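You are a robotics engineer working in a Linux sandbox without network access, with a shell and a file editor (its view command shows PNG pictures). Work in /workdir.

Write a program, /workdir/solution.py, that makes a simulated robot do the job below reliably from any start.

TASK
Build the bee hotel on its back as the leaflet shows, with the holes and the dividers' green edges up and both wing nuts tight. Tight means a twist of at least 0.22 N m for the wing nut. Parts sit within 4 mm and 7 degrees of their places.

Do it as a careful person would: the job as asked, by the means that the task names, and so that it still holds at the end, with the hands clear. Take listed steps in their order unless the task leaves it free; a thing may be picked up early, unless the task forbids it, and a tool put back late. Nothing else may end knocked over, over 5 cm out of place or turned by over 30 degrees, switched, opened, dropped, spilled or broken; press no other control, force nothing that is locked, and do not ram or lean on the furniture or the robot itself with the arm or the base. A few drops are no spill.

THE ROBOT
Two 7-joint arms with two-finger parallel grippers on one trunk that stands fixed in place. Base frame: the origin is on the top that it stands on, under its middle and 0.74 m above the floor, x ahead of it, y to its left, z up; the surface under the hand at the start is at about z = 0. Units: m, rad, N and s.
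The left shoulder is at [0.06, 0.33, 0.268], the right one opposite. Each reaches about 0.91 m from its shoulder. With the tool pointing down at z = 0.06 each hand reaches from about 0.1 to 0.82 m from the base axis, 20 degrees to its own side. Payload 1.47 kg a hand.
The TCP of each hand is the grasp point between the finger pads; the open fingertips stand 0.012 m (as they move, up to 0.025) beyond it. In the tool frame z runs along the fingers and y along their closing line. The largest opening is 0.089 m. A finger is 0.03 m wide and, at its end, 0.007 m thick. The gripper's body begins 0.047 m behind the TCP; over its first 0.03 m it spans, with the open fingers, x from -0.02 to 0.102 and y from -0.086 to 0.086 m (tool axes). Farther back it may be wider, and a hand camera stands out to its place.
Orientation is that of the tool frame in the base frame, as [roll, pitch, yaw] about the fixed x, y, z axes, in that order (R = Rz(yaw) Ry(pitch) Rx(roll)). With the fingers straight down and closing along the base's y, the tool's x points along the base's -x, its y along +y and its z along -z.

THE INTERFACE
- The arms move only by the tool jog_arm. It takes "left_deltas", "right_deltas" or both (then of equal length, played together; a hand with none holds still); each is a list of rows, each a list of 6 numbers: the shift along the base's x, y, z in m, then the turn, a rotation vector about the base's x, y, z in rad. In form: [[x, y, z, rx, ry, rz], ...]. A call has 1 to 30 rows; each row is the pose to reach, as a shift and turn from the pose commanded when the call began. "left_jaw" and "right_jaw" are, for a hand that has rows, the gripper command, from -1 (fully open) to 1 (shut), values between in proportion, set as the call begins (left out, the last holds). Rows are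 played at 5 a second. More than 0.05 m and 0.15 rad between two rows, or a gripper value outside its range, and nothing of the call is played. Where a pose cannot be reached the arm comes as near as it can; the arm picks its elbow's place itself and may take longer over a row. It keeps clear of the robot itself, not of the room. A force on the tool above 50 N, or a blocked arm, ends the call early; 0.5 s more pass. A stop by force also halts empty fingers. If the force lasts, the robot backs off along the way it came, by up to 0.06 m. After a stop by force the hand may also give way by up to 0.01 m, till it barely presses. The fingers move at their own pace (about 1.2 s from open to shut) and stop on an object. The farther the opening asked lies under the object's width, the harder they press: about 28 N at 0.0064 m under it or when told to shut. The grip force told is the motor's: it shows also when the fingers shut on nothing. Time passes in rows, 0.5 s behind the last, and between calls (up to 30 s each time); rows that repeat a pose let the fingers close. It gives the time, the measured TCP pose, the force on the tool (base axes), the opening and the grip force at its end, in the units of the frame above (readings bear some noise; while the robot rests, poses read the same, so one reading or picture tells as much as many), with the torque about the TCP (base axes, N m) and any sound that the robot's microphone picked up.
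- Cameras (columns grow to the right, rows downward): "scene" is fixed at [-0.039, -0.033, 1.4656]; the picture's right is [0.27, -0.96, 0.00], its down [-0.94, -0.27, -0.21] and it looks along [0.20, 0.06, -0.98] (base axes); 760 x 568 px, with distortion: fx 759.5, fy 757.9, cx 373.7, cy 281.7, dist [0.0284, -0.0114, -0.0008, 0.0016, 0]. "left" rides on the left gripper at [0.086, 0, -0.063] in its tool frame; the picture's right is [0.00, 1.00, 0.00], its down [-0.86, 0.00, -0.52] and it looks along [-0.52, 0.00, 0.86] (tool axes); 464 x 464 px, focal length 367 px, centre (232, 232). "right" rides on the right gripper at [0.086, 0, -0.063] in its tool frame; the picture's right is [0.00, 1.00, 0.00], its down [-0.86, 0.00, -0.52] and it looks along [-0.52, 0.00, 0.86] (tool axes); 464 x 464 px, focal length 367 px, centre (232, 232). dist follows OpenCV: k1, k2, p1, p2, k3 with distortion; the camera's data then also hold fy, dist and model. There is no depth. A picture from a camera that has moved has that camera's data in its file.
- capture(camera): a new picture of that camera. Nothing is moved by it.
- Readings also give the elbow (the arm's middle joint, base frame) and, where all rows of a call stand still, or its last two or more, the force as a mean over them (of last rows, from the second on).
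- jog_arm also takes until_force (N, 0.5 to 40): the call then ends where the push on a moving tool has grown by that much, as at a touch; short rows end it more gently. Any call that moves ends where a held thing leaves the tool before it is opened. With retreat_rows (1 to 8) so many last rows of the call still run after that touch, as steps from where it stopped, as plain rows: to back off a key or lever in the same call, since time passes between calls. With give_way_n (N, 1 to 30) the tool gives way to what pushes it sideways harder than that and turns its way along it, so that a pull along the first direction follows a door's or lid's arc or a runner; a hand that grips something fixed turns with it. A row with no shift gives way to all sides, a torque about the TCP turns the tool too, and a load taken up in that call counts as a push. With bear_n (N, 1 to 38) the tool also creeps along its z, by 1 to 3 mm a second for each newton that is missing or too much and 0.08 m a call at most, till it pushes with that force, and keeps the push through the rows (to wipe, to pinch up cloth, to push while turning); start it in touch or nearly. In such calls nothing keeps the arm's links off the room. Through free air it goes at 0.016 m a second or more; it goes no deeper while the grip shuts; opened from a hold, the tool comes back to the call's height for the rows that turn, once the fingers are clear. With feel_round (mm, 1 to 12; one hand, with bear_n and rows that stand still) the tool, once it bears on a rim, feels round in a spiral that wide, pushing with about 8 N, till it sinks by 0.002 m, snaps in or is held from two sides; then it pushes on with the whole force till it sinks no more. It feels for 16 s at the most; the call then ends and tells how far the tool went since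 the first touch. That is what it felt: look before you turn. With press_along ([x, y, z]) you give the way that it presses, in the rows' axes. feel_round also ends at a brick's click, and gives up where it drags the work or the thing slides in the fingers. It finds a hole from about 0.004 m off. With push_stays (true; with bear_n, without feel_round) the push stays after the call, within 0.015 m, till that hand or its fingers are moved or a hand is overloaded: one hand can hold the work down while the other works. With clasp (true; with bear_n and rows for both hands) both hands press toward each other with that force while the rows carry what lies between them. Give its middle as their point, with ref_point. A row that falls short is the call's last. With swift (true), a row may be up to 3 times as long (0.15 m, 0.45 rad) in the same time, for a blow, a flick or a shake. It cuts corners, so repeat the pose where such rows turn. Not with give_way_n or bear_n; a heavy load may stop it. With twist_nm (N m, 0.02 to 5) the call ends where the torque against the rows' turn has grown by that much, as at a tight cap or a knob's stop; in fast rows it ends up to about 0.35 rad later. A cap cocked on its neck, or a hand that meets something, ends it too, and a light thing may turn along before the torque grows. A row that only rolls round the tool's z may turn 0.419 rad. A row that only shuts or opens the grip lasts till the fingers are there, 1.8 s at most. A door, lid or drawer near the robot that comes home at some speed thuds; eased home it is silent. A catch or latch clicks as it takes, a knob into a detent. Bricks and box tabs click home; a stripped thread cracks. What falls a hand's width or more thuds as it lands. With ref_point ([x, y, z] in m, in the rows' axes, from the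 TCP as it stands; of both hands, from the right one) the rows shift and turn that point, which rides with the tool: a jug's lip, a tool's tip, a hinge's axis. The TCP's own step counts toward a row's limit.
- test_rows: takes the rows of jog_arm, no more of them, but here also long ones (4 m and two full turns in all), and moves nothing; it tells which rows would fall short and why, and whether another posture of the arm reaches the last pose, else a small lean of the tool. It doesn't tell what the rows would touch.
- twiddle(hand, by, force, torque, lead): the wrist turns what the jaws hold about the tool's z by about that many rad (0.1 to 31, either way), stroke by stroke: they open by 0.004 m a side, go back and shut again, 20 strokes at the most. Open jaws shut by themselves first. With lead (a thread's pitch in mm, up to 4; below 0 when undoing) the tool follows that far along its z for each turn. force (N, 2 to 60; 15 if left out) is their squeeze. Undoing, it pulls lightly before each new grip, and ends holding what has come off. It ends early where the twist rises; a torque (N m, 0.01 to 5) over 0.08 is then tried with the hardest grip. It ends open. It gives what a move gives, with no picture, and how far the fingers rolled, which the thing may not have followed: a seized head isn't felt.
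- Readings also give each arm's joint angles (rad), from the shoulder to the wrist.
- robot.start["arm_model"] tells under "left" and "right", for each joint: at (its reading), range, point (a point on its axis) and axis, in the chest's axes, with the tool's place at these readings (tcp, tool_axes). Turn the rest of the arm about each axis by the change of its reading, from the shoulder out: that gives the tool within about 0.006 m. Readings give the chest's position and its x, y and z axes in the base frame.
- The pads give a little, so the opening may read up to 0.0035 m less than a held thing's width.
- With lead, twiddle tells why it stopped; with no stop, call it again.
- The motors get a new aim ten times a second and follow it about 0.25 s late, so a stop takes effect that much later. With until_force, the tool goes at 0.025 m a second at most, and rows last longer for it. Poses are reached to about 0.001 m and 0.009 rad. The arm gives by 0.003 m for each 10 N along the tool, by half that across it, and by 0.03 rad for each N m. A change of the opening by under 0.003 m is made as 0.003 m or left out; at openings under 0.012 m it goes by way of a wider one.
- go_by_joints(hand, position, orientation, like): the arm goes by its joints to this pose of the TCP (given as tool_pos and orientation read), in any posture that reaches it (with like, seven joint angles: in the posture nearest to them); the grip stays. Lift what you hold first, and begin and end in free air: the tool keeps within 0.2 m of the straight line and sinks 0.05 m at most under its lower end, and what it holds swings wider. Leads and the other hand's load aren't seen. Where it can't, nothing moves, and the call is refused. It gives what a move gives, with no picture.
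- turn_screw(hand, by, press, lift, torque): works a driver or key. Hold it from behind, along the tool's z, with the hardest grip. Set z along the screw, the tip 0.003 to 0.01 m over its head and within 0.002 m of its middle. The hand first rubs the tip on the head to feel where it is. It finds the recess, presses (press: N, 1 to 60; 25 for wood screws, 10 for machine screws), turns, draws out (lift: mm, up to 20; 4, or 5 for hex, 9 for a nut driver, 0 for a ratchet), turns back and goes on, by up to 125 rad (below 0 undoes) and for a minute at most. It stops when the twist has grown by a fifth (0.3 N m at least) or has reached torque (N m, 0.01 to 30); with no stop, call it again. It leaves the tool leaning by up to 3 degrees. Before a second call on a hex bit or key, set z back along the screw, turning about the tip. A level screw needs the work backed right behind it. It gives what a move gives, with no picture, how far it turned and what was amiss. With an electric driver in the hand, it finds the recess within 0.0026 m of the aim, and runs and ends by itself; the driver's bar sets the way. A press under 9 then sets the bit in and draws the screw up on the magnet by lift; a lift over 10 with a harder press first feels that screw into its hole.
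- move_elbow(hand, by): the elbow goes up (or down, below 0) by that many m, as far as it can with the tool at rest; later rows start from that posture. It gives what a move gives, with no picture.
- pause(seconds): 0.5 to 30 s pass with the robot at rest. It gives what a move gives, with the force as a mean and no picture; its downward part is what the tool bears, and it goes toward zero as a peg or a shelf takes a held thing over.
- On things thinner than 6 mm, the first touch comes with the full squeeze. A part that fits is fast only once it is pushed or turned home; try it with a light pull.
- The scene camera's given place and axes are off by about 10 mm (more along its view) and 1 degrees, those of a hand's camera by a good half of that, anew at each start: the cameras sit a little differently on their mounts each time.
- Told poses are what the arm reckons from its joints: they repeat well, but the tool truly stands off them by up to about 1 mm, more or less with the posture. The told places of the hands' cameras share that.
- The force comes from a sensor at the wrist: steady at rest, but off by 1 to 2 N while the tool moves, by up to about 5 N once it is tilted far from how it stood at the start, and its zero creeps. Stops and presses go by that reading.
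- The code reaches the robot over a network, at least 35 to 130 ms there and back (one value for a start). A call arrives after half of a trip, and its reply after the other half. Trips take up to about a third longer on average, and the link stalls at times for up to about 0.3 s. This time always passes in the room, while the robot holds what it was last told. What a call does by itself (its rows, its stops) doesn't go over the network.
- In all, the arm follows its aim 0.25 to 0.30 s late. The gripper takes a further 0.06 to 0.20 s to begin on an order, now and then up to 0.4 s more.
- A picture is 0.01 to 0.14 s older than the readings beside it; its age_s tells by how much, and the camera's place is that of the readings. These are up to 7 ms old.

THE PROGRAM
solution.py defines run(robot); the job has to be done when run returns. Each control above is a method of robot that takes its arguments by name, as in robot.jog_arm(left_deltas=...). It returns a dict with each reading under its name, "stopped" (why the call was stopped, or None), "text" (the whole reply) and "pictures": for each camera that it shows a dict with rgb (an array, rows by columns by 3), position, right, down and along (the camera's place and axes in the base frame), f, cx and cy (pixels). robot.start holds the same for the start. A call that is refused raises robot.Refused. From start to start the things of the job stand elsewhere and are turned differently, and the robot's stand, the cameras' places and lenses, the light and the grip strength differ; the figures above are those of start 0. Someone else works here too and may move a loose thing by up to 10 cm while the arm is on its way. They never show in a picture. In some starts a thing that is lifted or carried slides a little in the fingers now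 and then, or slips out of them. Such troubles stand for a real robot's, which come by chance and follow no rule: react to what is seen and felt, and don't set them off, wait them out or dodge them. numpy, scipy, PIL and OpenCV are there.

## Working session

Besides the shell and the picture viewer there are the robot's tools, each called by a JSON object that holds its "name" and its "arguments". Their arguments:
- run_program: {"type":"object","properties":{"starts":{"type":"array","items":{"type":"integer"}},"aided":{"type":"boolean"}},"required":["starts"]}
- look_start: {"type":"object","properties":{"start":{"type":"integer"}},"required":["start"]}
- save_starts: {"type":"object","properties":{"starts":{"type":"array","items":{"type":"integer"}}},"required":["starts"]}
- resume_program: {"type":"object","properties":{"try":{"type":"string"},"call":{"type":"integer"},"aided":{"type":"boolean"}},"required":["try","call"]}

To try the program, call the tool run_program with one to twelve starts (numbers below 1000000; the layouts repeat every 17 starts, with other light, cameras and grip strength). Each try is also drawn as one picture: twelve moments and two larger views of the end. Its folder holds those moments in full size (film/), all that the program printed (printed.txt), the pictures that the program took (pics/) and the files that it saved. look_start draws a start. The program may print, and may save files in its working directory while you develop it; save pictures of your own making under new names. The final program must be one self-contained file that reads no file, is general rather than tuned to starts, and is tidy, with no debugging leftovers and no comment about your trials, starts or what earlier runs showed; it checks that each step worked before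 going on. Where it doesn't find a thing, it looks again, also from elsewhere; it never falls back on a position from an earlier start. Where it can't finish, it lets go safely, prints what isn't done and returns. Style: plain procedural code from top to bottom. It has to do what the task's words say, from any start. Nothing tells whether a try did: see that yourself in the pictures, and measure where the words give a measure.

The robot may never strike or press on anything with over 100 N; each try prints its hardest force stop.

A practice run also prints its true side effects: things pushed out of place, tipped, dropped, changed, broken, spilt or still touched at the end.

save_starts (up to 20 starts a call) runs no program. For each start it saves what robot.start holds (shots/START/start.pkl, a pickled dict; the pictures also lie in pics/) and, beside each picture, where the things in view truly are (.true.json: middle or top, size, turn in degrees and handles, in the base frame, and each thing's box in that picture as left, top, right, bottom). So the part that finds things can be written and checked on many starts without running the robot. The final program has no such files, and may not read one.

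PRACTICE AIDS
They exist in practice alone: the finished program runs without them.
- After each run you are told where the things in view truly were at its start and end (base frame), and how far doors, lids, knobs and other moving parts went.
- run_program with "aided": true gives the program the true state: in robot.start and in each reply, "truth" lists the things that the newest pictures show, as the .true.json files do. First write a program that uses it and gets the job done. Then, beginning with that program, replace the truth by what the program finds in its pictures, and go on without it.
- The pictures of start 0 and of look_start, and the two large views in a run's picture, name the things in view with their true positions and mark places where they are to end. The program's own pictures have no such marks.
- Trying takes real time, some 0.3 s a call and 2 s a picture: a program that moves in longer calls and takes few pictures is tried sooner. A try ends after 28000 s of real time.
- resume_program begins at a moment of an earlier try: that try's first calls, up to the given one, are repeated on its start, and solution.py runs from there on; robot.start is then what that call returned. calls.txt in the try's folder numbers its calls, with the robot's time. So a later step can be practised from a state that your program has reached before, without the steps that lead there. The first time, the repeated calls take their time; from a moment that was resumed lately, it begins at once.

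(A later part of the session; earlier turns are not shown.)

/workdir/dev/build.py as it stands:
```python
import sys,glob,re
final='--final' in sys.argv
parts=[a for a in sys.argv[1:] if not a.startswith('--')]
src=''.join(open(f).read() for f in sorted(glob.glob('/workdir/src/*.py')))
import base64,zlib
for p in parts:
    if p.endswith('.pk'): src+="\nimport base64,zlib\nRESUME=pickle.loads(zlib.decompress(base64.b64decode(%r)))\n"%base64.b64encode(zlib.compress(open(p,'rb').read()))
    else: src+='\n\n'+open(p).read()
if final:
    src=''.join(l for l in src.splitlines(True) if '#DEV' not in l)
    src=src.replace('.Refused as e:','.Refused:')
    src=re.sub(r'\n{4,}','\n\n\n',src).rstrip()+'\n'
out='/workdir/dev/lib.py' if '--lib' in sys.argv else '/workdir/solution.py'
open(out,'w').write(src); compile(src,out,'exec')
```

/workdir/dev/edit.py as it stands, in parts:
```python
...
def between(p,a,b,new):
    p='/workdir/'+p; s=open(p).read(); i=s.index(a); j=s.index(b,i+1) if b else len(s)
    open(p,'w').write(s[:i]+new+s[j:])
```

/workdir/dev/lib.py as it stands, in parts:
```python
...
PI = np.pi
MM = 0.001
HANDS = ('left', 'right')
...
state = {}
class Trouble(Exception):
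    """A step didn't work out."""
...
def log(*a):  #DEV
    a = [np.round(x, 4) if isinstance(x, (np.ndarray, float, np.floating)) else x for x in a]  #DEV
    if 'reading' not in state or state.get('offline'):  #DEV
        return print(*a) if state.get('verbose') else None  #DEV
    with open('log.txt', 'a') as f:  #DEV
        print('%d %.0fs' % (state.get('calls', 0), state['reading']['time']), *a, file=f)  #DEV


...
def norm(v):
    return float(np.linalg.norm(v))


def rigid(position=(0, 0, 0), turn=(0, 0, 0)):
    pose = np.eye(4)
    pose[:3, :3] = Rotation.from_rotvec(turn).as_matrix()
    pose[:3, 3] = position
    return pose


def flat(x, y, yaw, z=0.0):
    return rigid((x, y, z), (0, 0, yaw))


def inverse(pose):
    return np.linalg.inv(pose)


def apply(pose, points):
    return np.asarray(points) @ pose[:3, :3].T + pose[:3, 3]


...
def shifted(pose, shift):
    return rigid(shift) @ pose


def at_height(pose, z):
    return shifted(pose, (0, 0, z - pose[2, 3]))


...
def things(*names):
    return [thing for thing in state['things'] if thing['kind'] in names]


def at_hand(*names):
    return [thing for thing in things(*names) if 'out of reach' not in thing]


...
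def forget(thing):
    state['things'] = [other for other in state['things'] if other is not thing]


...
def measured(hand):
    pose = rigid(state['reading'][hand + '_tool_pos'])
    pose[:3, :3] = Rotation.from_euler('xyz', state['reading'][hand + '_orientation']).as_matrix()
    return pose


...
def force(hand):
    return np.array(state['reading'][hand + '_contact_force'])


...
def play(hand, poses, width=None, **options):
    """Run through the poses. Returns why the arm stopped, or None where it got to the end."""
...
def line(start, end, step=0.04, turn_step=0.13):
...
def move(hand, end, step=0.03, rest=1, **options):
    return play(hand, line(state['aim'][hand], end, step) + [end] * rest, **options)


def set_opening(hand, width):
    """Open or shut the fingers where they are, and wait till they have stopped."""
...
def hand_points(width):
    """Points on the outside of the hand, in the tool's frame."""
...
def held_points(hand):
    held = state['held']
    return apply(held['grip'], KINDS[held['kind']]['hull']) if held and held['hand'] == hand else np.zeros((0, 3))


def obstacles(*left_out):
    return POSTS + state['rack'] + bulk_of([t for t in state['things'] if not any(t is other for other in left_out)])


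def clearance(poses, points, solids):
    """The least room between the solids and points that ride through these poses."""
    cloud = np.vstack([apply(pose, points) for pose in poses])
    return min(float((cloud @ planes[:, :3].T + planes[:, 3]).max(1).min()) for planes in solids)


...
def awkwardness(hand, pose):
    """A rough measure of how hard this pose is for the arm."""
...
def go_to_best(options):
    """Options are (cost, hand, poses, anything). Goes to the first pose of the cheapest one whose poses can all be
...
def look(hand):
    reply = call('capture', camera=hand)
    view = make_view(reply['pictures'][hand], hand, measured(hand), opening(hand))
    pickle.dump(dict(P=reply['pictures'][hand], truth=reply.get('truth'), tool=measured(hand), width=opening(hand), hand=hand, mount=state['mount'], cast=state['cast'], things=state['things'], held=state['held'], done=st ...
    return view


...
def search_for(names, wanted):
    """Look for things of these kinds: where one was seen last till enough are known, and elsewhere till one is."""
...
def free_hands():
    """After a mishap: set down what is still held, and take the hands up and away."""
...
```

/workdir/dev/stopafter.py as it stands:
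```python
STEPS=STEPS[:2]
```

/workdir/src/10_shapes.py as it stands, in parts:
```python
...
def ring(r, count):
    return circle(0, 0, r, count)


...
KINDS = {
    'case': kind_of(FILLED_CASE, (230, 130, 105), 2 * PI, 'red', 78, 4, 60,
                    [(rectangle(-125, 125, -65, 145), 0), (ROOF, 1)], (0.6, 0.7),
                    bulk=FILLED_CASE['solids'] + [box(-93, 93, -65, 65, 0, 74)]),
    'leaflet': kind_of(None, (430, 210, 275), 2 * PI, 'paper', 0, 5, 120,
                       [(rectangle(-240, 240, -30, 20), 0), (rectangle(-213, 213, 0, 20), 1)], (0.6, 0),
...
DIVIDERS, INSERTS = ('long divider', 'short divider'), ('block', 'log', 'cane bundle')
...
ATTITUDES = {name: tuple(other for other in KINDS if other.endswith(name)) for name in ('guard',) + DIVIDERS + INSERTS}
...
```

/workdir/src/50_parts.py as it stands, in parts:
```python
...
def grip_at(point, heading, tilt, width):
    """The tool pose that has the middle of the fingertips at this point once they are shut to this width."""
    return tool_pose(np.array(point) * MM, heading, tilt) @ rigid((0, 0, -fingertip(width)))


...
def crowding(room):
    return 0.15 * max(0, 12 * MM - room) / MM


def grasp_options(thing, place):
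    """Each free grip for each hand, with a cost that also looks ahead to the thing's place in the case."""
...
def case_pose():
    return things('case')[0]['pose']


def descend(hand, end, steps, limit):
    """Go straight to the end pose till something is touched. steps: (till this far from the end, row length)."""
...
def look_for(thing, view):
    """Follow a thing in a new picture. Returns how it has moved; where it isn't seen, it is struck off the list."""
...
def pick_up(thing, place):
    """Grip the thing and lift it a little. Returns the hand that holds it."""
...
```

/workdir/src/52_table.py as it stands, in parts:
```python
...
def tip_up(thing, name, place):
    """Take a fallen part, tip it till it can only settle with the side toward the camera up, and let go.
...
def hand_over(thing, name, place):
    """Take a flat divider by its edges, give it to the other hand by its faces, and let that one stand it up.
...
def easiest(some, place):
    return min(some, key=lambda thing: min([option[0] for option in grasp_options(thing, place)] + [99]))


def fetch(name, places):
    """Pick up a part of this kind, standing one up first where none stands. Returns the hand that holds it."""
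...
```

View /workdir/runs/043_start68/film.png

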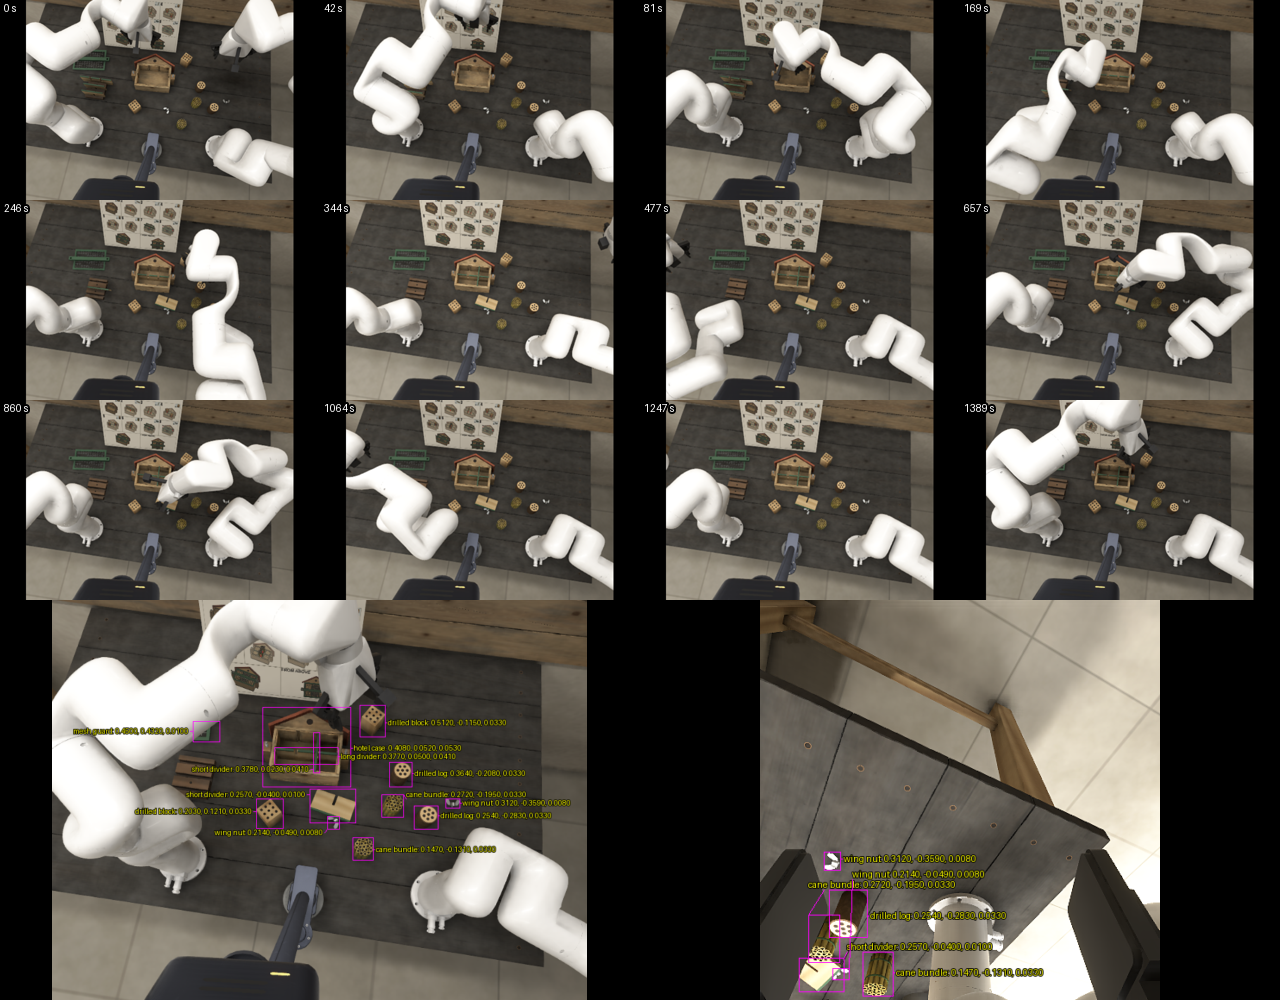

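```bash
cd /workdir; sed -n '150,259p' src/10_shapes.py; sed -n '1,196p' src/25_find.py | grep -v "#DEV"
```

```text
    for s in (1, -1):
        lines += [((s * 11, y, 19.8), (s * 16, y, 20.4)) for y in (1.47, -1.47)]
        lines += [((s * 17.9, -1.4, 19), (s * 17.9, 1.4, 19))]
    return make_shape([], lines, 1.0)


def nut_base_shape():
    """What shines on a wing nut that balances on its wings: its base and the roots of the wings."""
    lines = loop(ring(8.3, 24), 21) + loop(ring(3.7, 16), 21)
    for s in (1, -1):
        lines += 2 * [((s * 9, y, 18), (s * 13, y, 16.6)) for y in (1.47, -1.47)]
    return make_shape([prism(ring(7.5, 12), 15, 20.5)], lines, 1.0)


def moved_shape(shape, pose):
    return {'solids': placed(shape['solids'], pose), 'points': apply(pose, shape['points']),
            'tangents': shape['tangents'] @ pose[:3, :3].T}


EMPTY_CASE, FILLED_CASE = case_shape(True), case_shape(False)
POSTS = [prism(circle(x, y, r, 12), 0, z) for x, y, r, z in
         ((0, 0, 62, 90), (0, 0, 35, 900), (60, 330, 64, 15), (60, 330, 50, 300), (60, -330, 64, 15), (60, -330, 50, 300))]
BAR, FRAME, WINDOW = rectangle(-115, 115, -10, 10), rectangle(-91, 91, -65, 65), rectangle(-81.4, 81.4, -53.7, 53.7)
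LONG_STRIPS, SHORT_STRIPS = [(-84.2, -33.3), (-22.8, 22.8), (33.3, 84.2)], [(-56, 56)]
PLATES = {'long divider': (84.2, [rectangle(x - 3.2, x + 3.2, 0, 33) for x in (-28, 28)]),
          'short divider': (56, [rectangle(-3.2, 3.2, -33, 0)])}
ROUND, SQUARE = ring(23.5, 16), rectangle(-23.5, 23.5, -23.5, 23.5)
OUTLINES = {'block': SQUARE, 'log': ROUND, 'cane bundle': ROUND}
LYING_INSERT = rigid((-32.5 * MM, 0, 23.5 * MM), (0, PI / 2, 0))
BLOCK_HOLES = [(x, y) for x in (-13.45, 0, 13.45) for y in (-13.45, 0, 13.45)]
LOG_HOLES = [(0, 0)] + ring(12.17, 6)
CANES = [(0, 0)] + ring(9.37, 6) + ring(18.53, 12)
WING = [(8.6, 3.0), (13.1, 4.4), (18.9, 13.3), (18.3, 19.3), (16, 21.1), (11, 20.4), (7, 12.5)]
LYING_NUTS = {name: rigid((0, 0, height * MM), turn) @ rigid((0, 10.5 * MM, 0), (PI / 2, 0, 0)) for name, height, turn in
              (('lying nut', 8, (0, 0, 0)), ('nut on both wings', 6.5, (0.56, 0, 0)),
               ('nut on its left wing', 8, (0, 0.35, 0)), ('nut on its right wing', 8, (0, -0.35, 0)))}
ROOF = [(0, 128.5), (111, 66), (105, 57), (0, 116), (-105, 57), (-111, 66)]
NUT_OUTLINE = np.array([(s * x, 0, z) for s in (1, -1) for x, z in ([(8, 0)] + WING)[::s]]) * MM


def kind_of(shape, size, period, channel, level, pixel, turns, pattern, least, foot=0, bulk=None):
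    """size: length, width and height. period: the turn after which it looks the same. foot: the height it stands at.
    pattern: outlines, seen from above at the given level, with the value that the channel has inside them.
    least: the match of the pattern and the share of edges from which on it counts as seen."""
    x, y, z = size[0] / 2, size[1] / 2, size[2]
    hull = make_shape([], loop(rectangle(-x, x, -y, y), 0) + loop(rectangle(-x, x, -y, y), z), 10)['points']
    return {'shape': shape, 'hull': hull, 'height': z * MM, 'period': period, 'channel': channel, 'level': level * MM,
            'pixel': pixel, 'turns': turns, 'pattern': pattern, 'least': least, 'foot': foot * MM,
            'bulk': [box(-x, x, -y, y, 0, z)] if bulk is None else bulk}


def holes(centres, r, value=0):
    return [(circle(x, y, r), value) for x, y in centres]


KINDS = {
    'case': kind_of(FILLED_CASE, (230, 130, 105), 2 * PI, 'red', 78, 4, 60,
                    [(rectangle(-125, 125, -65, 145), 0), (ROOF, 1)], (0.6, 0.7),
                    bulk=FILLED_CASE['solids'] + [box(-93, 93, -65, 65, 0, 74)]),
    'leaflet': kind_of(None, (430, 210, 275), 2 * PI, 'paper', 0, 5, 120,
                       [(rectangle(-240, 240, -30, 20), 0), (rectangle(-213, 213, 0, 20), 1)], (0.6, 0),
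                       bulk=[np.vstack([box(-215, 215, -5, 210, 0, 275), [0, -0.81, 0.587, -0.008]])]),
    'guard': kind_of(guard_shape(), (230, 130, 20), PI, 'green', 9, 3, 36,
                     [(rectangle(-125, 125, -78, 78), 0), (FRAME, 1), (WINDOW, 0), (BAR, 1)], (0.65, 0.6),
                     bulk=guard_shape()['solids'] + [prism(BAR, 5, 20)]),
    'long divider': kind_of(divider_shape(LONG_STRIPS), (168, 6, 66), PI, 'green', 66, 2, 72,
                            [(rectangle(-100, 100, -13, 13), 0)] + [(rectangle(*s, -4, 4), 1) for s in LONG_STRIPS],
                            (0.83, 0.6), foot=6),
    'short divider': kind_of(divider_shape(SHORT_STRIPS), (112, 6, 66), PI, 'green', 66, 2, 72,
                             [(rectangle(-84, 84, -13, 13), 0), (rectangle(-56, 56, -4, 4), 1)], (0.86, 0.6), foot=6),
    **{'flat ' + name: kind_of(flat_divider_shape(half, slots), (2 * half, 66, 6), 2 * PI, 'wood', 6, 2.5, 72,
                               [(rectangle(-half - 12, half + 12, -45, 45), 0), (rectangle(-half, half, -33, 29), 1)]
                               + [(slot, 0) for slot in slots], (0.6, 0.8))
       for name, (half, slots) in PLATES.items()},
    'block': kind_of(insert_shape(BLOCK_HOLES, 3.47), (47, 47, 65), PI / 2, 'light', 65, 1.25, 12,
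                     [(ring(22.8, 24), 1)] + holes(BLOCK_HOLES, 3.5), (0.6, 0.87)),
    'log': kind_of(insert_shape(LOG_HOLES, 3.78), (40, 40, 65), PI / 3, 'light', 65, 1.25, 8,
                   [(ring(24, 24), 0), (ring(21.3, 24), 1)] + holes(LOG_HOLES, 3.8), (0.6, 0.87),
                   bulk=[prism(ROUND, 0, 65)]),
    'cane bundle': kind_of(insert_shape(CANES, 3.09), (40, 40, 65), PI / 3, 'light', 65, 1.25, 12,
                           [(ring(22, 24), 0.5)] + holes(CANES, 4.7, 1) + holes(CANES, 3), (0.45, 0.87),
                           bulk=[prism(ROUND, 0, 65)]),
    'standing nut': kind_of(nut_top_shape(), (38, 16, 21), PI, 'metal', 10, 1.0, 1,
                            [(ring(11, 24), 0), (ring(6.9, 24), 1), (ring(4.2, 24), 0)], (0.5, 0.75)),
    'upturned nut': kind_of(nut_base_shape(), (38, 16, 21), PI, 'metal', 21, 1.0, 1,
                            [(ring(12, 24), 0), (ring(8.3, 24), 1), (ring(3.7, 24), 0)], (0.6, 0.85)),
    **{name: kind_of(moved_shape(nut_side_shape(), rest), (38, 22, 16), 2 * PI, 'metal', 8, 1.5, 30,
                     [(ring(27, 24), 0), (apply(rest, NUT_OUTLINE)[:, :2] / MM, 1)], (0.6, 0.85))
       for name, rest in LYING_NUTS.items()},
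    **{'lying ' + name: kind_of(lying_shape(outline), (65, 47, 47), PI, 'wood', 35, 2.5, 24,
                                [(rectangle(-45, 45, -36, 36), 0), (rectangle(-34, 34, -25, 25), 1)], (0.55, 0.58))
       for name, outline in OUTLINES.items()},
    **{'upturned ' + name: kind_of(plain_shape(outline), (47, 47, 65), PI / 2, 'wood', 55, 2.5, 12 if name == 'block' else 1,
                                   [(np.multiply(outline, 1.55), 0), (np.multiply(outline, 1.06), 1)], (0.55, 0.58),
                                   bulk=[prism(outline, 0, 65)])
       for name, outline in (('block', SQUARE), ('log', ROUND))},
}
DIVIDERS, INSERTS = ('long divider', 'short divider'), ('block', 'log', 'cane bundle')
LYING_INSERTS, UPTURNED_INSERTS = ('lying block', 'lying log', 'lying cane bundle'), ('upturned block', 'upturned log')
FLAT_DIVIDERS = ('flat long divider', 'flat short divider')
FALLEN_INSERTS = LYING_INSERTS + UPTURNED_INSERTS
NUTS = ('standing nut', 'upturned nut', *LYING_NUTS)
FAMILIES = (NUTS, INSERTS + FALLEN_INSERTS)
RESTS = {**LYING_NUTS, **{name: LYING_INSERT for name in LYING_INSERTS},
         **{name: rigid((0, -33 * MM, 3 * MM), (-PI / 2, 0, 0)) for name in FLAT_DIVIDERS},
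         **{name: rigid((0, 0, KINDS[name]['height']), (PI, 0, 0)) for name in KINDS if 'upturned' in name}}
ATTITUDES = {name: tuple(other for other in KINDS if other.endswith(name)) for name in ('guard',) + DIVIDERS + INSERTS}
ATTITUDES['standing nut'] = NUTS


# ---------------------------------------------------------------- finding things

def table_colour(view):
    """The colour of the bare table, which is darker than all that stands on it."""
    grid = np.stack(np.meshgrid(np.arange(0.05, 0.7, 0.008), np.arange(-0.58, 0.58, 0.008), [0.0]), -1).reshape(-1, 3)
    grid = grid[in_sight(view, grid)]
    if len(grid) < 50:
        return np.median(view['image'], (0, 1)) + 1
    colours = sample(view['image'], project(view, grid)[None])[0]
    order = np.argsort(colours.sum(1))
    return np.median(colours[order[len(order) // 10:len(order) * 4 // 10]], 0) + 1


def channel(view, name):
    """A picture of how red, green, light, papery, metallic or like wood each pixel is."""
    if 'balanced' not in view:
        table = table_colour(view)
        cast = state['cast'].get(view['hand'], table / table.mean())
        view['balanced'] = (view['image'] / cast / table.mean()).astype(np.float32)
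    red, green, blue = cv2.split(view['balanced'])
    light = (red + green + blue) / 3
    redness, yellowness = (red - green) / (red + green + 0.3), (green - blue) / (green + blue + 0.3)
    colourless = np.clip((0.16 - np.hypot(redness, yellowness)) / 0.07, 0, 1)
    if name == 'red':
        return np.clip((redness - 0.5 * yellowness - 0.07) / 0.08, 0, 1)
    if name == 'green':
        return np.clip((-redness - 0.03) / 0.06, 0, 1)
    if name == 'paper':
        return np.clip((light - 1.7) / 0.4, 0, 1) * colourless
    if name == 'metal':
        return np.clip((light - 1.25) / 0.6, 0, 1) * colourless
    if name == 'wood':
        return np.clip(np.maximum((redness + yellowness - 0.06) / 0.07, (light - 1.6) / 0.5), 0, 1)
    return light / 2


def edge_view(view, name, pose):
    """The picture in which this kind's edges show best. For dividers it is green against all else; the soft, dim
    edges of a fallen insert need more contrast and a coarser grain."""
    if name in DIVIDERS:
        cast = state['cast'][view['hand']]
        balanced = np.minimum(view['image'] / cast, 255 / cast.max())
        return dict(view, image=np.repeat(balanced[..., 1:2] - balanced[..., :1], 3, 2).astype(np.float32))
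    if name in FALLEN_INSERTS:
        image = np.dstack([100 * np.log(channel(view, 'light') + 0.1), 40 * channel(view, 'wood')])
        size = int(len(image) * min(1, norm((camera_of(view) - pose)[:3, 3]) / 0.4))
        scale = size / len(image)
        return dict(view, image=cv2.resize(image, (size, size), interpolation=cv2.INTER_AREA),
                    focal=view['focal'] * scale, centre=(view['centre'] + 0.5) * scale - 0.5)
    return view


def templates(kind):
    """The kind's pattern at each turn: (yaw, mask, values with a mean of zero and a length of one)."""
    if 'templates' not in kind:
        kind['templates'] = []
        half = int(max(norm(p) for p in kind['pattern'][0][0]) / kind['pixel']) + 1
        size = 2 * half + 1
        for yaw in np.arange(kind['turns']) * kind['period'] / kind['turns']:
            fine = np.zeros((4 * size, 4 * size, 2), np.float32)
            for outline, value in kind['pattern']:
                corners = np.array(outline) @ flat(0, 0, yaw)[:2, :2].T / kind['pixel']
                cv2.fillPoly(fine, [np.rint(((corners + half) * 4 + 1.5) * 16).astype(np.int32)], (1, value), shift=4)
            cover, values = cv2.split(cv2.resize(fine, (size, size), interpolation=cv2.INTER_AREA))
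            mask = (cover > 0.9).astype(np.float32)
            values = cv2.GaussianBlur(values, (0, 0), 0.7) / (cv2.GaussianBlur(cover, (0, 0), 0.7) + 1e-6)
            values = (values - np.average(values, weights=mask)) * mask
            kind['templates'].append((yaw, mask, values / np.linalg.norm(values)))
    return kind['templates']


def matches(view, name, near, reach, foot):
    """Poses at which the picture looks like this kind of thing from above, as (score, pose), the best first."""
    kind = KINDS[name]
    level, pixel = foot + kind['level'], kind['pixel'] * MM
    blur = max(0.3, 0.4 * pixel * view['focal'] / (camera_of(view)[2, 3] - level))
    picture = cv2.GaussianBlur(channel(view, kind['channel']), (0, 0), blur)
    margin = len(templates(kind)[0][1]) * pixel / 2
    centre, extent = ((0.38, 0), (0.42, 0.68)) if near is None else (near[:2], reach + margin)
    spots = on_level(view, np.argwhere(picture[::2, ::2] > 0.7)[:, ::-1] * 2, level)[:, :2]
    spots = spots[np.all(np.abs(spots - centre) < extent, 1)]
    if len(spots) < 6:
        return []
    xs, ys = (np.arange(low - margin, high + margin, pixel) for low, high in zip(spots.min(0), spots.max(0)))
    grid = np.stack(np.meshgrid(xs, ys, [level]), -1)[:, :, 0]
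    coarse = grid[::4, ::4]
    seen = in_sight(view, coarse.reshape(-1, 3)).reshape(coarse.shape[:2]).astype(np.float32)
    plan = (sample(picture, project(view, grid)) * cv2.resize(seen, grid.shape[1::-1])).astype(np.float32)

    def correlate(a, b):
        return cv2.filter2D(a, -1, b, borderType=cv2.BORDER_CONSTANT)

    best, yaws = np.full(plan.shape, -1.0), np.zeros(plan.shape)
    for yaw, mask, values in templates(kind):
        if yaw == 0 or len(kind['pattern'][0][0]) == 4:
            spread = correlate(plan * plan, mask) - correlate(plan, mask) ** 2 / mask.sum()
            spread = np.sqrt(np.maximum(spread, 0) + mask.sum() * 0.07 ** 2)
        score = correlate(plan, values) / spread
        yaws[score > best] = yaw
        best = np.maximum(best, score)
    if near is not None:
        best[np.linalg.norm(grid[..., :2] - centre, axis=2) > reach] = -1
    found = []
    while best.max() > kind['least'][0] and len(found) < 14:
        at = np.unravel_index(best.argmax(), best.shape)
        found.append((float(best[at]), flat(*grid[at][:2], yaws[at], foot)))
        best[np.linalg.norm(grid - grid[at], axis=2) < 0.028] = -1
    return found


def things(*names):
    return [thing for thing in state['things'] if thing['kind'] in names]


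def at_hand(*names):
    return [thing for thing in things(*names) if 'out of reach' not in thing]


def bulk_of(some):
    return [solid for thing in some for solid in placed(KINDS[thing['kind']]['bulk'], thing['pose'])]


def forget(thing):
    state['things'] = [other for other in state['things'] if other is not thing]


def locate(view, name, pose, reach, step, blockers=()):
    """The upright pose near this one that fits the picture best, and the share of edges that fit."""
    view, shape = edge_view(view, name, pose), KINDS[name]['shape']
    pose = search_pose(view, shape, pose, {0: (reach, step), 1: (reach, step), 5: (0.075, 0.015)}, blockers)
    return fit_pose(view, shape, pose, (0, 1, 5), blockers)


def recognise(view, name, near=None, reach=0.13, foot=None):
    """Things of this kind in the picture, as (share of edges, kind, pose): by their pattern and then by their edges."""
    kind, found = KINDS[name], []
    larger = {'case', 'leaflet', 'guard', 'long divider'} - {name} if foot is None and name != 'case' else ()
    screens = POSTS + bulk_of(things(*larger))
    if name in NUTS + FALLEN_INSERTS + FLAT_DIVIDERS:
        screens += state['rack'] + bulk_of(things('short divider', *INSERTS, *(FALLEN_INSERTS if name in NUTS else ())))
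    for score, pose in matches(view, name, near, reach, kind['foot'] if foot is None else foot):
        if hidden(camera_of(view)[:3, 3], apply(pose, [(0, 0, kind['level'] - 3 * MM)]), screens)[0]:
            continue
        if name in DIVIDERS and foot is None and state['rack'] and clearance([pose], np.zeros((1, 3)), state['rack']) > 0:
            pose = at_height(pose, 0)
        step, count = kind['pixel'] * MM / 2, int(kind['period'] / kind['turns'] / 0.3)
        turns = (0, PI) if name in FLAT_DIVIDERS else 0.15 * np.arange(-count, count + 1)
        pose, share = max((locate(view, name, pose @ flat(0, 0, turn), 8 * step, step, screens) for turn in turns),
                          key=lambda result: result[1])
        if share > kind['least'][1] and all(norm((pose - other)[:2, 3]) > 0.02 for _, _, other in found):
            found.append((share, name, pose))
    return found


def nearest_turn(pose, like, period):
    """The same place, turned by whole periods to be nearest to a known pose."""
    turn = yaw_of(inverse(pose) @ like)
    return pose @ flat(0, 0, turn - wrap(turn, period))


def note(view, names, near=None, reach=0.13):
    """Enter what the picture shows in the list of loose things. Returns the things that were seen."""
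    seen = []
    found = [match for name in names for match in recognise(view, name, near, reach)]
    for _, name, pose in sorted(found, key=lambda match: -match[0] - 0.04 * (match[1] == 'lying nut') - (match[1] in INSERTS)):
        same = [thing for thing in things(*next((family for family in FAMILIES if name in family), [name]))
                if name in ('case', 'guard', 'long divider') or norm((thing['pose'] - pose)[:2, 3]) < 0.025]
        if not same:
            same = [{'kind': name, 'pose': pose}]
            state['things'] += same
        if not any(thing is same[0] for thing in seen):
            same[0].update(kind=name, pose=nearest_turn(pose, same[0]['pose'], KINDS[name]['period']))
            seen.append(same[0])
    return seen


def note_leaflet(views):
    """The leaflet leans away from the robot; take the lower edge above which most paper is seen."""
    sheet = np.array([(x, 0.587 * s, 0.81 * s) for x in np.linspace(-0.2, 0.2, 21) for s in np.linspace(0.02, 0.3, 10)])
    beside = np.array([(x, 0.587 * s, 0.81 * s) for x in (-0.24, -0.23, 0.23, 0.24) for s in np.linspace(0.02, 0.3, 20)])
    papers = [channel(view, 'paper') for view in views]

    def paper_at(points):
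        values = [sample(paper, project(view, points)[None])[0][in_sight(view, points)] for view, paper in zip(views, papers)]
        return np.concatenate(values + [[0]]).mean()

    poses = [pose for view in views for _, pose in matches(view, 'leaflet', np.array([0.55, 0]), 0.35, 0)
             if abs(wrap(yaw_of(pose) + PI / 2)) < 0.6]
    scores = [paper_at(apply(pose, sheet)) - paper_at(apply(pose, beside)) for pose in poses]
    if poses and max(scores) > 0.2:
        state['things'] = [thing for thing in state['things'] if thing['kind'] != 'leaflet']
        state['things'].append({'kind': 'leaflet', 'pose': poses[int(np.argmax(scores))]})
```

```bash
cd /workdir; cat > dev/e.py <<'EOF'
from edit import *
between('src/52_table.py','def easiest(some','def fetch(', '''def grasp_cost(thing, place):
    return min([option[0] for option in grasp_options(thing, place)] + [99])


def drag_clear(thing, place):
    """Put the shut fingers on a thing that is too hemmed in to be gripped, and draw it to where there is room."""
    kind, start, solids, options = KINDS[thing['kind']], thing['pose'], obstacles(thing), []
    top = apply(start, (0, 0, kind['height'])) / MM
    presses = [grip_at(top, heading, 0, 0) for heading in np.arange(8) * PI / 4]
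    apart = [solid for solid in solids if clearance([start], kind['hull'], [solid]) > -2 * MM]
    for shift in [(x, y, 0) for distance in (0.03, 0.06, 0.1) for x, y in ring(distance, 12)]:
        if clearance(line(start, shifted(start, shift), 0.01), kind['hull'], apart) > -2 * MM:
            thing['pose'] = shifted(start, shift)
            cost = grasp_cost(thing, place) + 10 * norm(shift)
            for pose in presses if cost < 99 else ():
                stations = [shifted(pose, (0, 0, 0.1)), pose, shifted(pose, shift)]
                room = clearance(line(stations[0], pose, 0.02) + line(pose, stations[2], 0.02), hand_points(0), solids)
                if room > 2 * MM:
                    options += [(cost + crowding(room) + awkwardness(hand, pose), hand, stations, shift) for hand in HANDS]
    thing['pose'] = start
    option = go_to_best(options)
    if option is None:
        raise Trouble('the %s cannot be drawn clear' % thing['kind'])
    _, hand, (above, pose, _), shift = option
    log('drag', thing['kind'], hand, option[0], shift)  #DEV
    state['last seen'] = start[:3, 3] + shift
    look_for(thing, look(hand))
    set_opening(hand, 0)
    if descend(hand, shifted(pose, (0, 0, -4 * MM)), [(0.03, 0.005), (0, 0.002)], 4):
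        play(hand, line(state['aim'][hand], shifted(state['aim'][hand], shift), 0.004), bear_n=5)
    log('   dragged', (measured(hand) - pose)[:3, 3] / MM, force(hand))  #DEV
    move(hand, at_height(state['aim'][hand], above[2, 3]), step=0.02)
    forget(thing)
    state['things'].append({'kind': thing['kind'], 'pose': shifted(thing['pose'], shift)})


''')
between('src/52_table.py','def fetch(','', '''def fetch(name, places):
    """Pick up a part of this kind, standing one up first where none stands. Returns the hand that holds it."""
    search_for(ATTITUDES[name], len(places))
    for _ in range(5):
        some = at_hand(name) or at_hand(*ATTITUDES[name]) or things(*ATTITUDES[name])
        thing = min(some, key=lambda thing: grasp_cost(thing, places[0]))
        if 'out of reach' in thing:
            del thing['out of reach']
            drag_clear(thing, places[0])
        elif thing['kind'] == name:
            return pick_up(thing, places[0])
        elif name in DIVIDERS:
            hand_over(thing, name, places[0])
        else:
            tip_up(thing, name, places[0])
    raise Trouble('the %s does not come to stand' % name)


''')
EOF
cd dev; python3 e.py; cd ..; grep -n "easiest" src/*.py; grep -n "def ring" -A4 src/10_shapes.py;  python3 dev/build.py runs/043_start68/state225.pk dev/stopafter.py
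```

```text
21:def ring(r, count):
22-    return circle(0, 0, r, count)
23-
24-
25-def box(x0, x1, y0, y1, z0, z1):
```

{"name": "resume_program", "arguments": {"try": "043_start68", "call": 225, "aided": true}}

```text
start 68: the program ran to its end; ended at 415 s after 32 calls; force stops 0; side effects: none; picture: runs/044_start68/film.png
truly, at the start (base frame, m): hotel case middle [0.408, 0.051, 0.053], turned -87.0 degrees; long divider middle [0.318, 0.35, 0.039], turned -90.0 degrees; short divider middle [0.242, 0.35, 0.039], turned -90.0 degrees; short divider middle [0.28, 0.35, 0.039], turned -90.0 degrees; drilled block middle [0.203, 0.121, 0.033], turned 138.0 degrees; drilled block middle [0.512, -0.115, 0.033], turned -31.0 degrees; drilled log middle [0.254, -0.283, 0.033], turned -4.0 degrees; drilled log middle [0.364, -0.208, 0.033], turned -82.0 degrees; cane bundle middle [0.272, -0.195, 0.033], turned 85.0 degrees; cane bundle middle [0.147, -0.131, 0.033], turned -136.0 degrees; mesh guard middle [0.45, 0.432, 0.01], turned 97.0 degrees; wing nut middle [0.217, -0.047, 0.008], turned -136.0 degrees; wing nut middle [0.312, -0.359, 0.008], turned 93.0 degrees; leaflet middle [0.659, 0.16, 0.133], turned -88.0 degrees
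truly, at the end (base frame, m): hotel case middle [0.408, 0.051, 0.053], turned -87.0 degrees; long divider middle [0.377, 0.05, 0.041], turned -87.0 degrees; short divider middle [0.376, 0.078, 0.041], turned 3.0 degrees; short divider middle [0.377, 0.022, 0.041], turned -177.0 degrees; drilled block middle [0.203, 0.121, 0.033], turned 138.0 degrees; drilled block middle [0.512, -0.115, 0.033], turned -31.0 degrees; drilled log middle [0.254, -0.283, 0.033], turned -4.0 degrees; drilled log middle [0.364, -0.208, 0.033], turned -82.0 degrees; cane bundle middle [0.272, -0.195, 0.033], turned 85.0 degrees; cane bundle middle [0.147, -0.131, 0.033], turned -136.0 degrees; mesh guard middle [0.45, 0.432, 0.01], turned 97.0 degrees; wing nut middle [0.217, -0.047, 0.008], turned -136.0 degrees; wing nut middle [0.312, -0.359, 0.008], turned 93.0 degrees
```

```bash
cd /workdir; grep -v "seen flat.* 0.[1-3]\|test:" runs/044_start68/log.txt | cut -c1-200 | head -50; head -3 runs/043_start68/calls.txt; sed -n '130,137p;223,227p' runs/043_start68/calls.txt;  sed -n '130,137p;223,227p' runs/044_start68/calls.txt
```

```text
225 361s checkpoint 2
228 364s      seen short divider 0.9626 0.9941 [ 0.2586 -0.1007] 1.133
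232 376s    fell short [0.0001 0.0012 0.0206] [ 0.0024 -0.004  -0.0013] [0.88, -0.056, -0.024, 2.501, 0.887, 0.656, -1.861]
234 378s pick short divider left cost 1.3121 at [ 0.2586 -0.1007] lean 0.7 [0.894, -0.072, -0.023, 2.466, 1.07, 0.724, -1.965]
235 378s      seen short divider 0.9574 0.9966 [ 0.2568 -0.1011] 1.1322
238 381s    near 0.032 0.9611 [-0.1182  0.0168] 0.0009 TRUE [0.3 0.2 0. ] yaw 0.1 tilt 0
240 384s    near 0 0.9085 [ 0.0986 -0.2221] -0.0006 TRUE [0.1 0.2 0. ] yaw 0.1 tilt 0
242 387s    side push 0.1811 0.0059
242 387s    width 0.0059 force [-0.1 -0.2 -0.2]
245 395s put short divider cost 0.1413 [-0.028  0.   ] 0 0 [0.002, -0.819, 1.068, 2.824, 0.215, 0.415, 0.904]
246 395s    in hand 0.9853 [ 0.1  0.1 -0. ] [ 0.  -0.   0.1] width 0.0059 TRUE [-0.2  0.   0.1] yaw 0.1 tilt 0
246 395s    case 0.9078 [-0.8758  0.6065] -0.3294 TRUE [ 0.1 -1.2  0.5] yaw 0.4 tilt 0
247 397s    aimed [ 0.1954 -0.0235  0.3538] 0.274
248 397s    in hand 1.0 [-0.  -0.2 -0. ] [ 0.   0.  -0.2] width 0.0059 TRUE [ 0.2 -0.8 -0.5] yaw -0.3 tilt 0
248 397s    case 0.8896 [-0.2261  0.0756] -0.0293 TRUE [-0.  -1.4  0.5] yaw 0.5 tilt 0
249 398s    aimed [ 0.1141 -0.1039  1.0304] 0.274
250 405s    stop: stopped in row 30 (left hand): the force on the tool changed by as much as was asked; the commanded pose now l
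250 405s    down: short by 0.6304 force [-0.4 -0.4  0.3]
254 409s    case 0.8983 [-0.0366 -0.1114] -0.0392 TRUE [ 0.1 -1.4  0.5] yaw 0.5 tilt 0
254 409s    sits short divider 0.9556 [ 0.1633 -0.1383] 0.1588 TRUE [ 0.1 -0.9  0. ] yaw 0.3 tilt 0
254 409s checkpoint 3
1 3.6 s go_by_joints
2 7.4 s go_by_joints
3 7.5 s test_rows
130 209.2 s jog_arm
131 209.4 s test_rows
132 214.0 s jog_arm
133 214.0 s capture
134 214.6 s test_rows
135 219.6 s jog_arm
136 220.8 s jog_arm
137 222.5 s jog_arm
223 359.6 s jog_arm
224 361.1 s jog_arm
225 361.1 s capture
226 363.6 s test_rows
227 366.4 s jog_arm
130 209.2 s jog_arm
131 209.4 s test_rows
132 214.0 s jog_arm
133 214.0 s capture
134 214.6 s test_rows
135 220.0 s jog_arm
136 221.2 s jog_arm
137 222.8 s jog_arm
223 359.3 s jog_arm
224 360.7 s jog_arm
225 360.8 s capture
226 360.9 s test_rows
227 363.7 s jog_arm
```

```bash
cd /workdir; cat dev/flatten.py; cat dev/drop2.py; ls dev/*.py | tr '\n' ' '; ls runs/044_start68/*.pk runs/042_start6[4-7]/state0*.pk
```

```text
_take_stock=take_stock
def take_stock():
    _take_stock()
    rng=np.random.default_rng(int(state['robot'].start['left_tool_pos'][0]*1e4))
    state.update({'tried': [], 'misses': 0, 'last seen': None,'mishaps':[]})
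    for name in ('long divider','short divider'):
      try:
        thing=things(name)[-1]
        hand=pick_up(thing,dict(STEPS)[name][0]); held=state['held']; options=[]
        pts=np.vstack([hand_points(0.03),held_points(hand)])
        for spot in table_spots(hand):
            for yaw in rng.uniform(0,2*PI,3):
                home=rigid(spot+(0,0,0.012),(0,0,yaw))@rigid(turn=(rng.choice([-0.4,0.4]),0,0))
                pose=home@inverse(held['grip'])
                if clearance([pose],pts,obstacles())>0.03: options.append((awkwardness(hand,pose)+rng.uniform(0,1),hand,[shifted(pose,(0,0,0.1)),pose],None))
        o=go_to_best(options); move(hand,o[2][1],step=0.02); set_opening(hand,FULL_OPENING); state['held']=None
        move(hand,shifted(state['aim'][hand],(0,0,0.12)))
        log('laid',name,o[2][1][:3,3])
      except Trouble as t:
        log('prep',t); free_hands()
STEPS=STEPS[:2]
def run(robot):
    begin(robot); take_stock(); rng=np.random.default_rng(int(robot.start['left_tool_pos'][0]*1e4))
    for k in range(9):
        state.update({'tried': [], 'misses': 0, 'last seen': None,'mishaps':[]})
        some=things(*DIVIDERS)
        if not some: break
        try:
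            thing=some[rng.integers(len(some))]; name=thing['kind']
            places=dict(STEPS)[name]
            hand=pick_up(thing,places[0])
            back=rng.uniform(0,0.05); move(hand,backed_off(state['aim'][hand],-back),step=0.02)
            at=(measured(hand)@state['held']['grip'])[:3,3]
            play(hand,[state['aim'][hand]]*3,width=0.0075); state['held']=None
            move(hand,backed_off(state['aim'][hand],0.06)); spot=(at[0],at[1],0.04); T=None
            for view in views_from(hand,[facing(spot,0.33,azimuth(hand,spot)+turn,tilt) for turn,tilt in ((0,0.3),(1.5,0.1))]):
                ts=[t for t in state['truth'] if 'divider' in t['name']]
                note(view,DIVIDERS)
            print(name,'from z',at[2].round(3),'->',[(t['name'][0],t['centre'],t['tilt']) for t in ts if t['tilt']>1 or abs(t['centre'][2]-0.039)>0.002],len(things(*DIVIDERS)))
            log('dropped',name,at)
            checkpoint()
        except Exception as e:
            print(name,repr(e)[:80]); free_hands()
dev/askew.py dev/base.py dev/build.py dev/collect.py dev/dims.py dev/dims2.py dev/dims3.py dev/dims4.py dev/drop.py dev/drop2.py dev/e.py dev/edit.py dev/flatten.py dev/inhand.py dev/ins.py dev/layouts.py dev/leaf.py dev/lib.py dev/ortho.py dev/parktest.py dev/pulls.py dev/sfm.py dev/sheet.py dev/slips.py dev/spill.py dev/stock.py dev/stopafter.py dev/sum.py dev/t.py dev/t1.py dev/t10.py dev/t11.py dev/t12.py dev/t13.py dev/t14.py dev/t15.py dev/t16.py dev/t2.py dev/t3.py dev/t4.py dev/t5.py dev/t6.py dev/t7.py dev/t8.py dev/t9.py dev/tools.py dev/v.py dev/x.py dev/x1.py dev/x2.py runs/042_start64/state062.pk
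runs/042_start64/state088.pk
runs/042_start65/state062.pk
runs/042_start65/state089.pk
runs/042_start66/state062.pk
runs/042_start66/state086.pk
runs/042_start67/state062.pk
runs/042_start67/state088.pk
runs/044_start68/state225.pk
runs/044_start68/state254.pk
```

```bash
cd /workdir; cat > dev/hem.py <<'EOF'
_take_stock=take_stock
def take_stock():
    _take_stock()
    rng=np.random.default_rng(int(state['robot'].start['left_tool_pos'][0]*1e4))
    state.update({'tried': [], 'misses': 0, 'last seen': None,'mishaps':[]})
    for name in ('short divider',):
      try:
        thing=things(name)[-1]
        hand=pick_up(thing,dict(STEPS)[name][0]); held=state['held']; options=[]
        pts=np.vstack([hand_points(0.03),held_points(hand)])
        walls=[flat(x,-0.065,0) for x in (-0.06,-0.03,0,0.03,0.06)]+[flat(s*0.118,y,s*PI/2) for s in (1,-1) for y in (-0.03,0,0.03)]
        for wall in walls:
            for d in (0.085,0.095):
              for turn in (0,PI):
                home=case_pose()@wall@rigid((0,-d,0.008))@rigid(turn=(-0.3,0,0))@flat(0,0,turn)
                lying=case_pose()@wall@rigid((0,-d+0.033,0.002))
                pose=home@inverse(held['grip'])
                if clearance([pose],pts,obstacles())>0.004 and clearance([lying],KINDS['flat '+name]['hull'],obstacles())>0.002: options.append((awkwardness(hand,pose)+d*30,hand,[shifted(pose,(0,0,0.1)),pose],None))
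        o=go_to_best(options)
        if o is None: raise Trouble('no place')
        move(hand,o[2][1],step=0.02); set_opening(hand,0.03); state['held']=None
        move(hand,shifted(state['aim'][hand],(0,0,0.12)))
        log('laid',name,o[2][1][:3,3])
      except Trouble as t:
        log('prep',t); free_hands()
STEPS=STEPS[:2]
EOF
python3 dev/build.py dev/hem.py
```

```text
(no output)
```

{"name": "run_program", "arguments": {"starts": [0,3,5,9], "aided": true}}

```text
start 0: the program ran to its end; ended at 603 s after 351 calls; force stops 0; side effects: none; picture: runs/045_start0/film.png
truly, at the start (base frame, m): hotel case middle [0.408, 0.051, 0.053], turned -87.0 degrees; long divider middle [0.318, 0.35, 0.039], turned -90.0 degrees; short divider middle [0.242, 0.35, 0.039], turned -90.0 degrees; short divider middle [0.28, 0.35, 0.039], turned -90.0 degrees; drilled block middle [0.203, 0.121, 0.033], turned 138.0 degrees; drilled block middle [0.512, -0.115, 0.033], turned -31.0 degrees; drilled log middle [0.254, -0.283, 0.033], turned -4.0 degrees; drilled log middle [0.364, -0.208, 0.033], turned -82.0 degrees; cane bundle middle [0.272, -0.195, 0.033], turned 85.0 degrees; cane bundle middle [0.147, -0.131, 0.033], turned -136.0 degrees; mesh guard middle [0.45, 0.432, 0.01], turned 97.0 degrees; wing nut middle [0.217, -0.047, 0.008], turned -136.0 degrees; wing nut middle [0.312, -0.359, 0.008], turned 93.0 degrees
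truly, at the end (base frame, m): hotel case middle [0.408, 0.049, 0.053], turned -88.0 degrees; long divider middle [0.378, 0.047, 0.041], turned 92.0 degrees; short divider middle [0.379, 0.02, 0.041], turned -178.0 degrees; short divider middle [0.377, 0.076, 0.041], turned -178.0 degrees; drilled block middle [0.203, 0.121, 0.033], turned 138.0 degrees; drilled block middle [0.512, -0.115, 0.033], turned -31.0 degrees; drilled log middle [0.254, -0.283, 0.033], turned -4.0 degrees; drilled log middle [0.364, -0.208, 0.033], turned -82.0 degrees; cane bundle middle [0.272, -0.195, 0.033], turned 85.0 degrees; cane bundle middle [0.147, -0.131, 0.033], turned -136.0 degrees; mesh guard middle [0.45, 0.432, 0.01], turned 97.0 degrees; wing nut middle [0.217, -0.047, 0.008], turned -136.0 degrees; wing nut middle [0.312, -0.359, 0.008], turned 93.0 degrees

start 3: the program ran to its end; ended at 500 s after 288 calls; force stops 0; side effects: none; picture: runs/045_start3/film.png
truly, at the start (base frame, m): hotel case middle [0.4, 0.068, 0.053], turned -82.0 degrees; long divider middle [0.318, 0.35, 0.039], turned -90.0 degrees; short divider middle [0.242, 0.35, 0.039], turned -90.0 degrees; short divider middle [0.28, 0.35, 0.039], turned -90.0 degrees; drilled block middle [0.236, 0.206, 0.033], turned 67.0 degrees; drilled block middle [0.135, -0.197, 0.033], turned 11.0 degrees; drilled log middle [0.238, 0.017, 0.033], turned 19.0 degrees; drilled log middle [0.477, -0.185, 0.033], turned -131.0 degrees; cane bundle middle [0.274, -0.23, 0.033], turned -175.0 degrees; cane bundle middle [0.544, -0.325, 0.033], turned -70.0 degrees; mesh guard middle [0.434, 0.517, 0.01], turned 94.0 degrees; wing nut middle [0.382, -0.34, 0.008], turned -129.0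 degrees; wing nut middle [0.166, 0.109, 0.008], turned 109.0 degrees; leaflet middle [0.655, 0.2, 0.133], turned -88.0 degrees
truly, at the end (base frame, m): hotel case middle [0.4, 0.068, 0.053], turned -82.0 degrees; long divider middle [0.369, 0.063, 0.041], turned 98.0 degrees; short divider middle [0.373, 0.036, 0.041], turned 8.0 degrees; short divider middle [0.365, 0.091, 0.041], turned -171.0 degrees; drilled block middle [0.236, 0.206, 0.033], turned 67.0 degrees; drilled block middle [0.135, -0.197, 0.033], turned 11.0 degrees; drilled log middle [0.238, 0.017, 0.033], turned 19.0 degrees; drilled log middle [0.477, -0.185, 0.033], turned -131.0 degrees; cane bundle middle [0.274, -0.23, 0.033], turned -175.0 degrees; cane bundle middle [0.544, -0.325, 0.033], turned -70.0 degrees; mesh guard middle [0.434, 0.517, 0.01], turned 94.0 degrees; wing nut middle [0.382, -0.34, 0.008], turned -129.0 degrees; wing nut middle [0.166, 0.109, 0.008], turned 109.0 degrees

start 5: the program ran to its end; ended at 554 s after 317 calls; force stops 0; side effects: none; picture: runs/045_start5/film.png
truly, at the start (base frame, m): hotel case middle [0.278, 0.126, 0.053], turned -171.0 degrees; long divider middle [0.318, 0.35, 0.039], turned -90.0 degrees; short divider middle [0.242, 0.35, 0.039], turned -90.0 degrees; short divider middle [0.28, 0.35, 0.039], turned -90.0 degrees; drilled block middle [0.317, -0.059, 0.033], turned -163.0 degrees; drilled block middle [0.123, -0.099, 0.033], turned 147.0 degrees; drilled log middle [0.49, 0.11, 0.033], turned 173.0 degrees; drilled log middle [0.316, -0.265, 0.033], turned -174.0 degrees; cane bundle middle [0.437, -0.186, 0.033], turned 48.0 degrees; cane bundle middle [0.469, -0.033, 0.033], turned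 85.0 degrees; mesh guard middle [0.56, 0.465, 0.01], turned -148.0 degrees; wing nut middle [0.405, -0.3, 0.008], turned -80.0 degrees; wing nut middle [0.233, -0.361, 0.008], turned 43.0 degrees; leaflet middle [0.671, 0.108, 0.133], turned -92.0 degrees
truly, at the end (base frame, m): hotel case middle [0.278, 0.126, 0.053], turned -171.0 degrees; long divider middle [0.273, 0.157, 0.041], turned -171.0 degrees; short divider middle [0.246, 0.153, 0.041], turned 99.0 degrees; short divider middle [0.301, 0.162, 0.041], turned -81.0 degrees; drilled block middle [0.317, -0.059, 0.033], turned -163.0 degrees; drilled block middle [0.123, -0.099, 0.033], turned 147.0 degrees; drilled log middle [0.49, 0.11, 0.033], turned 173.0 degrees; drilled log middle [0.316, -0.265, 0.033], turned -174.0 degrees; cane bundle middle [0.437, -0.186, 0.033], turned 48.0 degrees; cane bundle middle [0.469, -0.033, 0.033], turned 85.0 degrees; mesh guard middle [0.56, 0.465, 0.01], turned -148.0 degrees; wing nut middle [0.405, -0.3, 0.008], turned -80.0 degrees; wing nut middle [0.233, -0.361, 0.008], turned 43.0 degrees

start 9: the program ran to its end; ended at 521 s after 309 calls; force stops 0; side effects: none; picture: runs/045_start9/film.png
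truly, at the start (base frame, m): hotel case middle [0.421, 0.014, 0.053], turned -93.0 degrees; long divider middle [0.318, 0.25, 0.039], turned -90.0 degrees; short divider middle [0.242, 0.25, 0.039], turned -90.0 degrees; short divider middle [0.28, 0.25, 0.039], turned -90.0 degrees; drilled block middle [0.319, -0.267, 0.033], turned -126.0 degrees; drilled block middle [0.223, 0.084, 0.033], turned 139.0 degrees; drilled log middle [0.098, -0.052, 0.033], turned 161.0 degrees; drilled log middle [0.274, -0.378, 0.033], turned 72.0 degrees; cane bundle middle [0.186, -0.048, 0.033], turned -102.0 degrees; cane bundle middle [0.555, -0.381, 0.033], turned 120.0 degrees; mesh guard middle [0.547, 0.3, 0.01], turned -135.0 degrees; wing nut middle [0.351, -0.178, 0.008], turned 179.0 degrees; wing nut middle [0.462, -0.154, 0.008], turned -176.0 degrees; leaflet middle [0.657, -0.116, 0.133], turned -94.0 degrees
truly, at the end (base frame, m): hotel case middle [0.421, 0.014, 0.053], turned -93.0 degrees; long divider middle [0.389, 0.016, 0.041], turned -93.0 degrees; short divider middle [0.389, -0.013, 0.041], turned -3.0 degrees; short divider middle [0.392, 0.044, 0.041], turned -3.0 degrees; drilled block middle [0.319, -0.267, 0.033], turned -126.0 degrees; drilled block middle [0.223, 0.084, 0.033], turned 139.0 degrees; drilled log middle [0.098, -0.052, 0.033], turned 161.0 degrees; drilled log middle [0.274, -0.378, 0.033], turned 72.0 degrees; cane bundle middle [0.186, -0.048, 0.033], turned -102.0 degrees; wing nut middle [0.462, -0.154, 0.008], turned -176.0 degrees
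```

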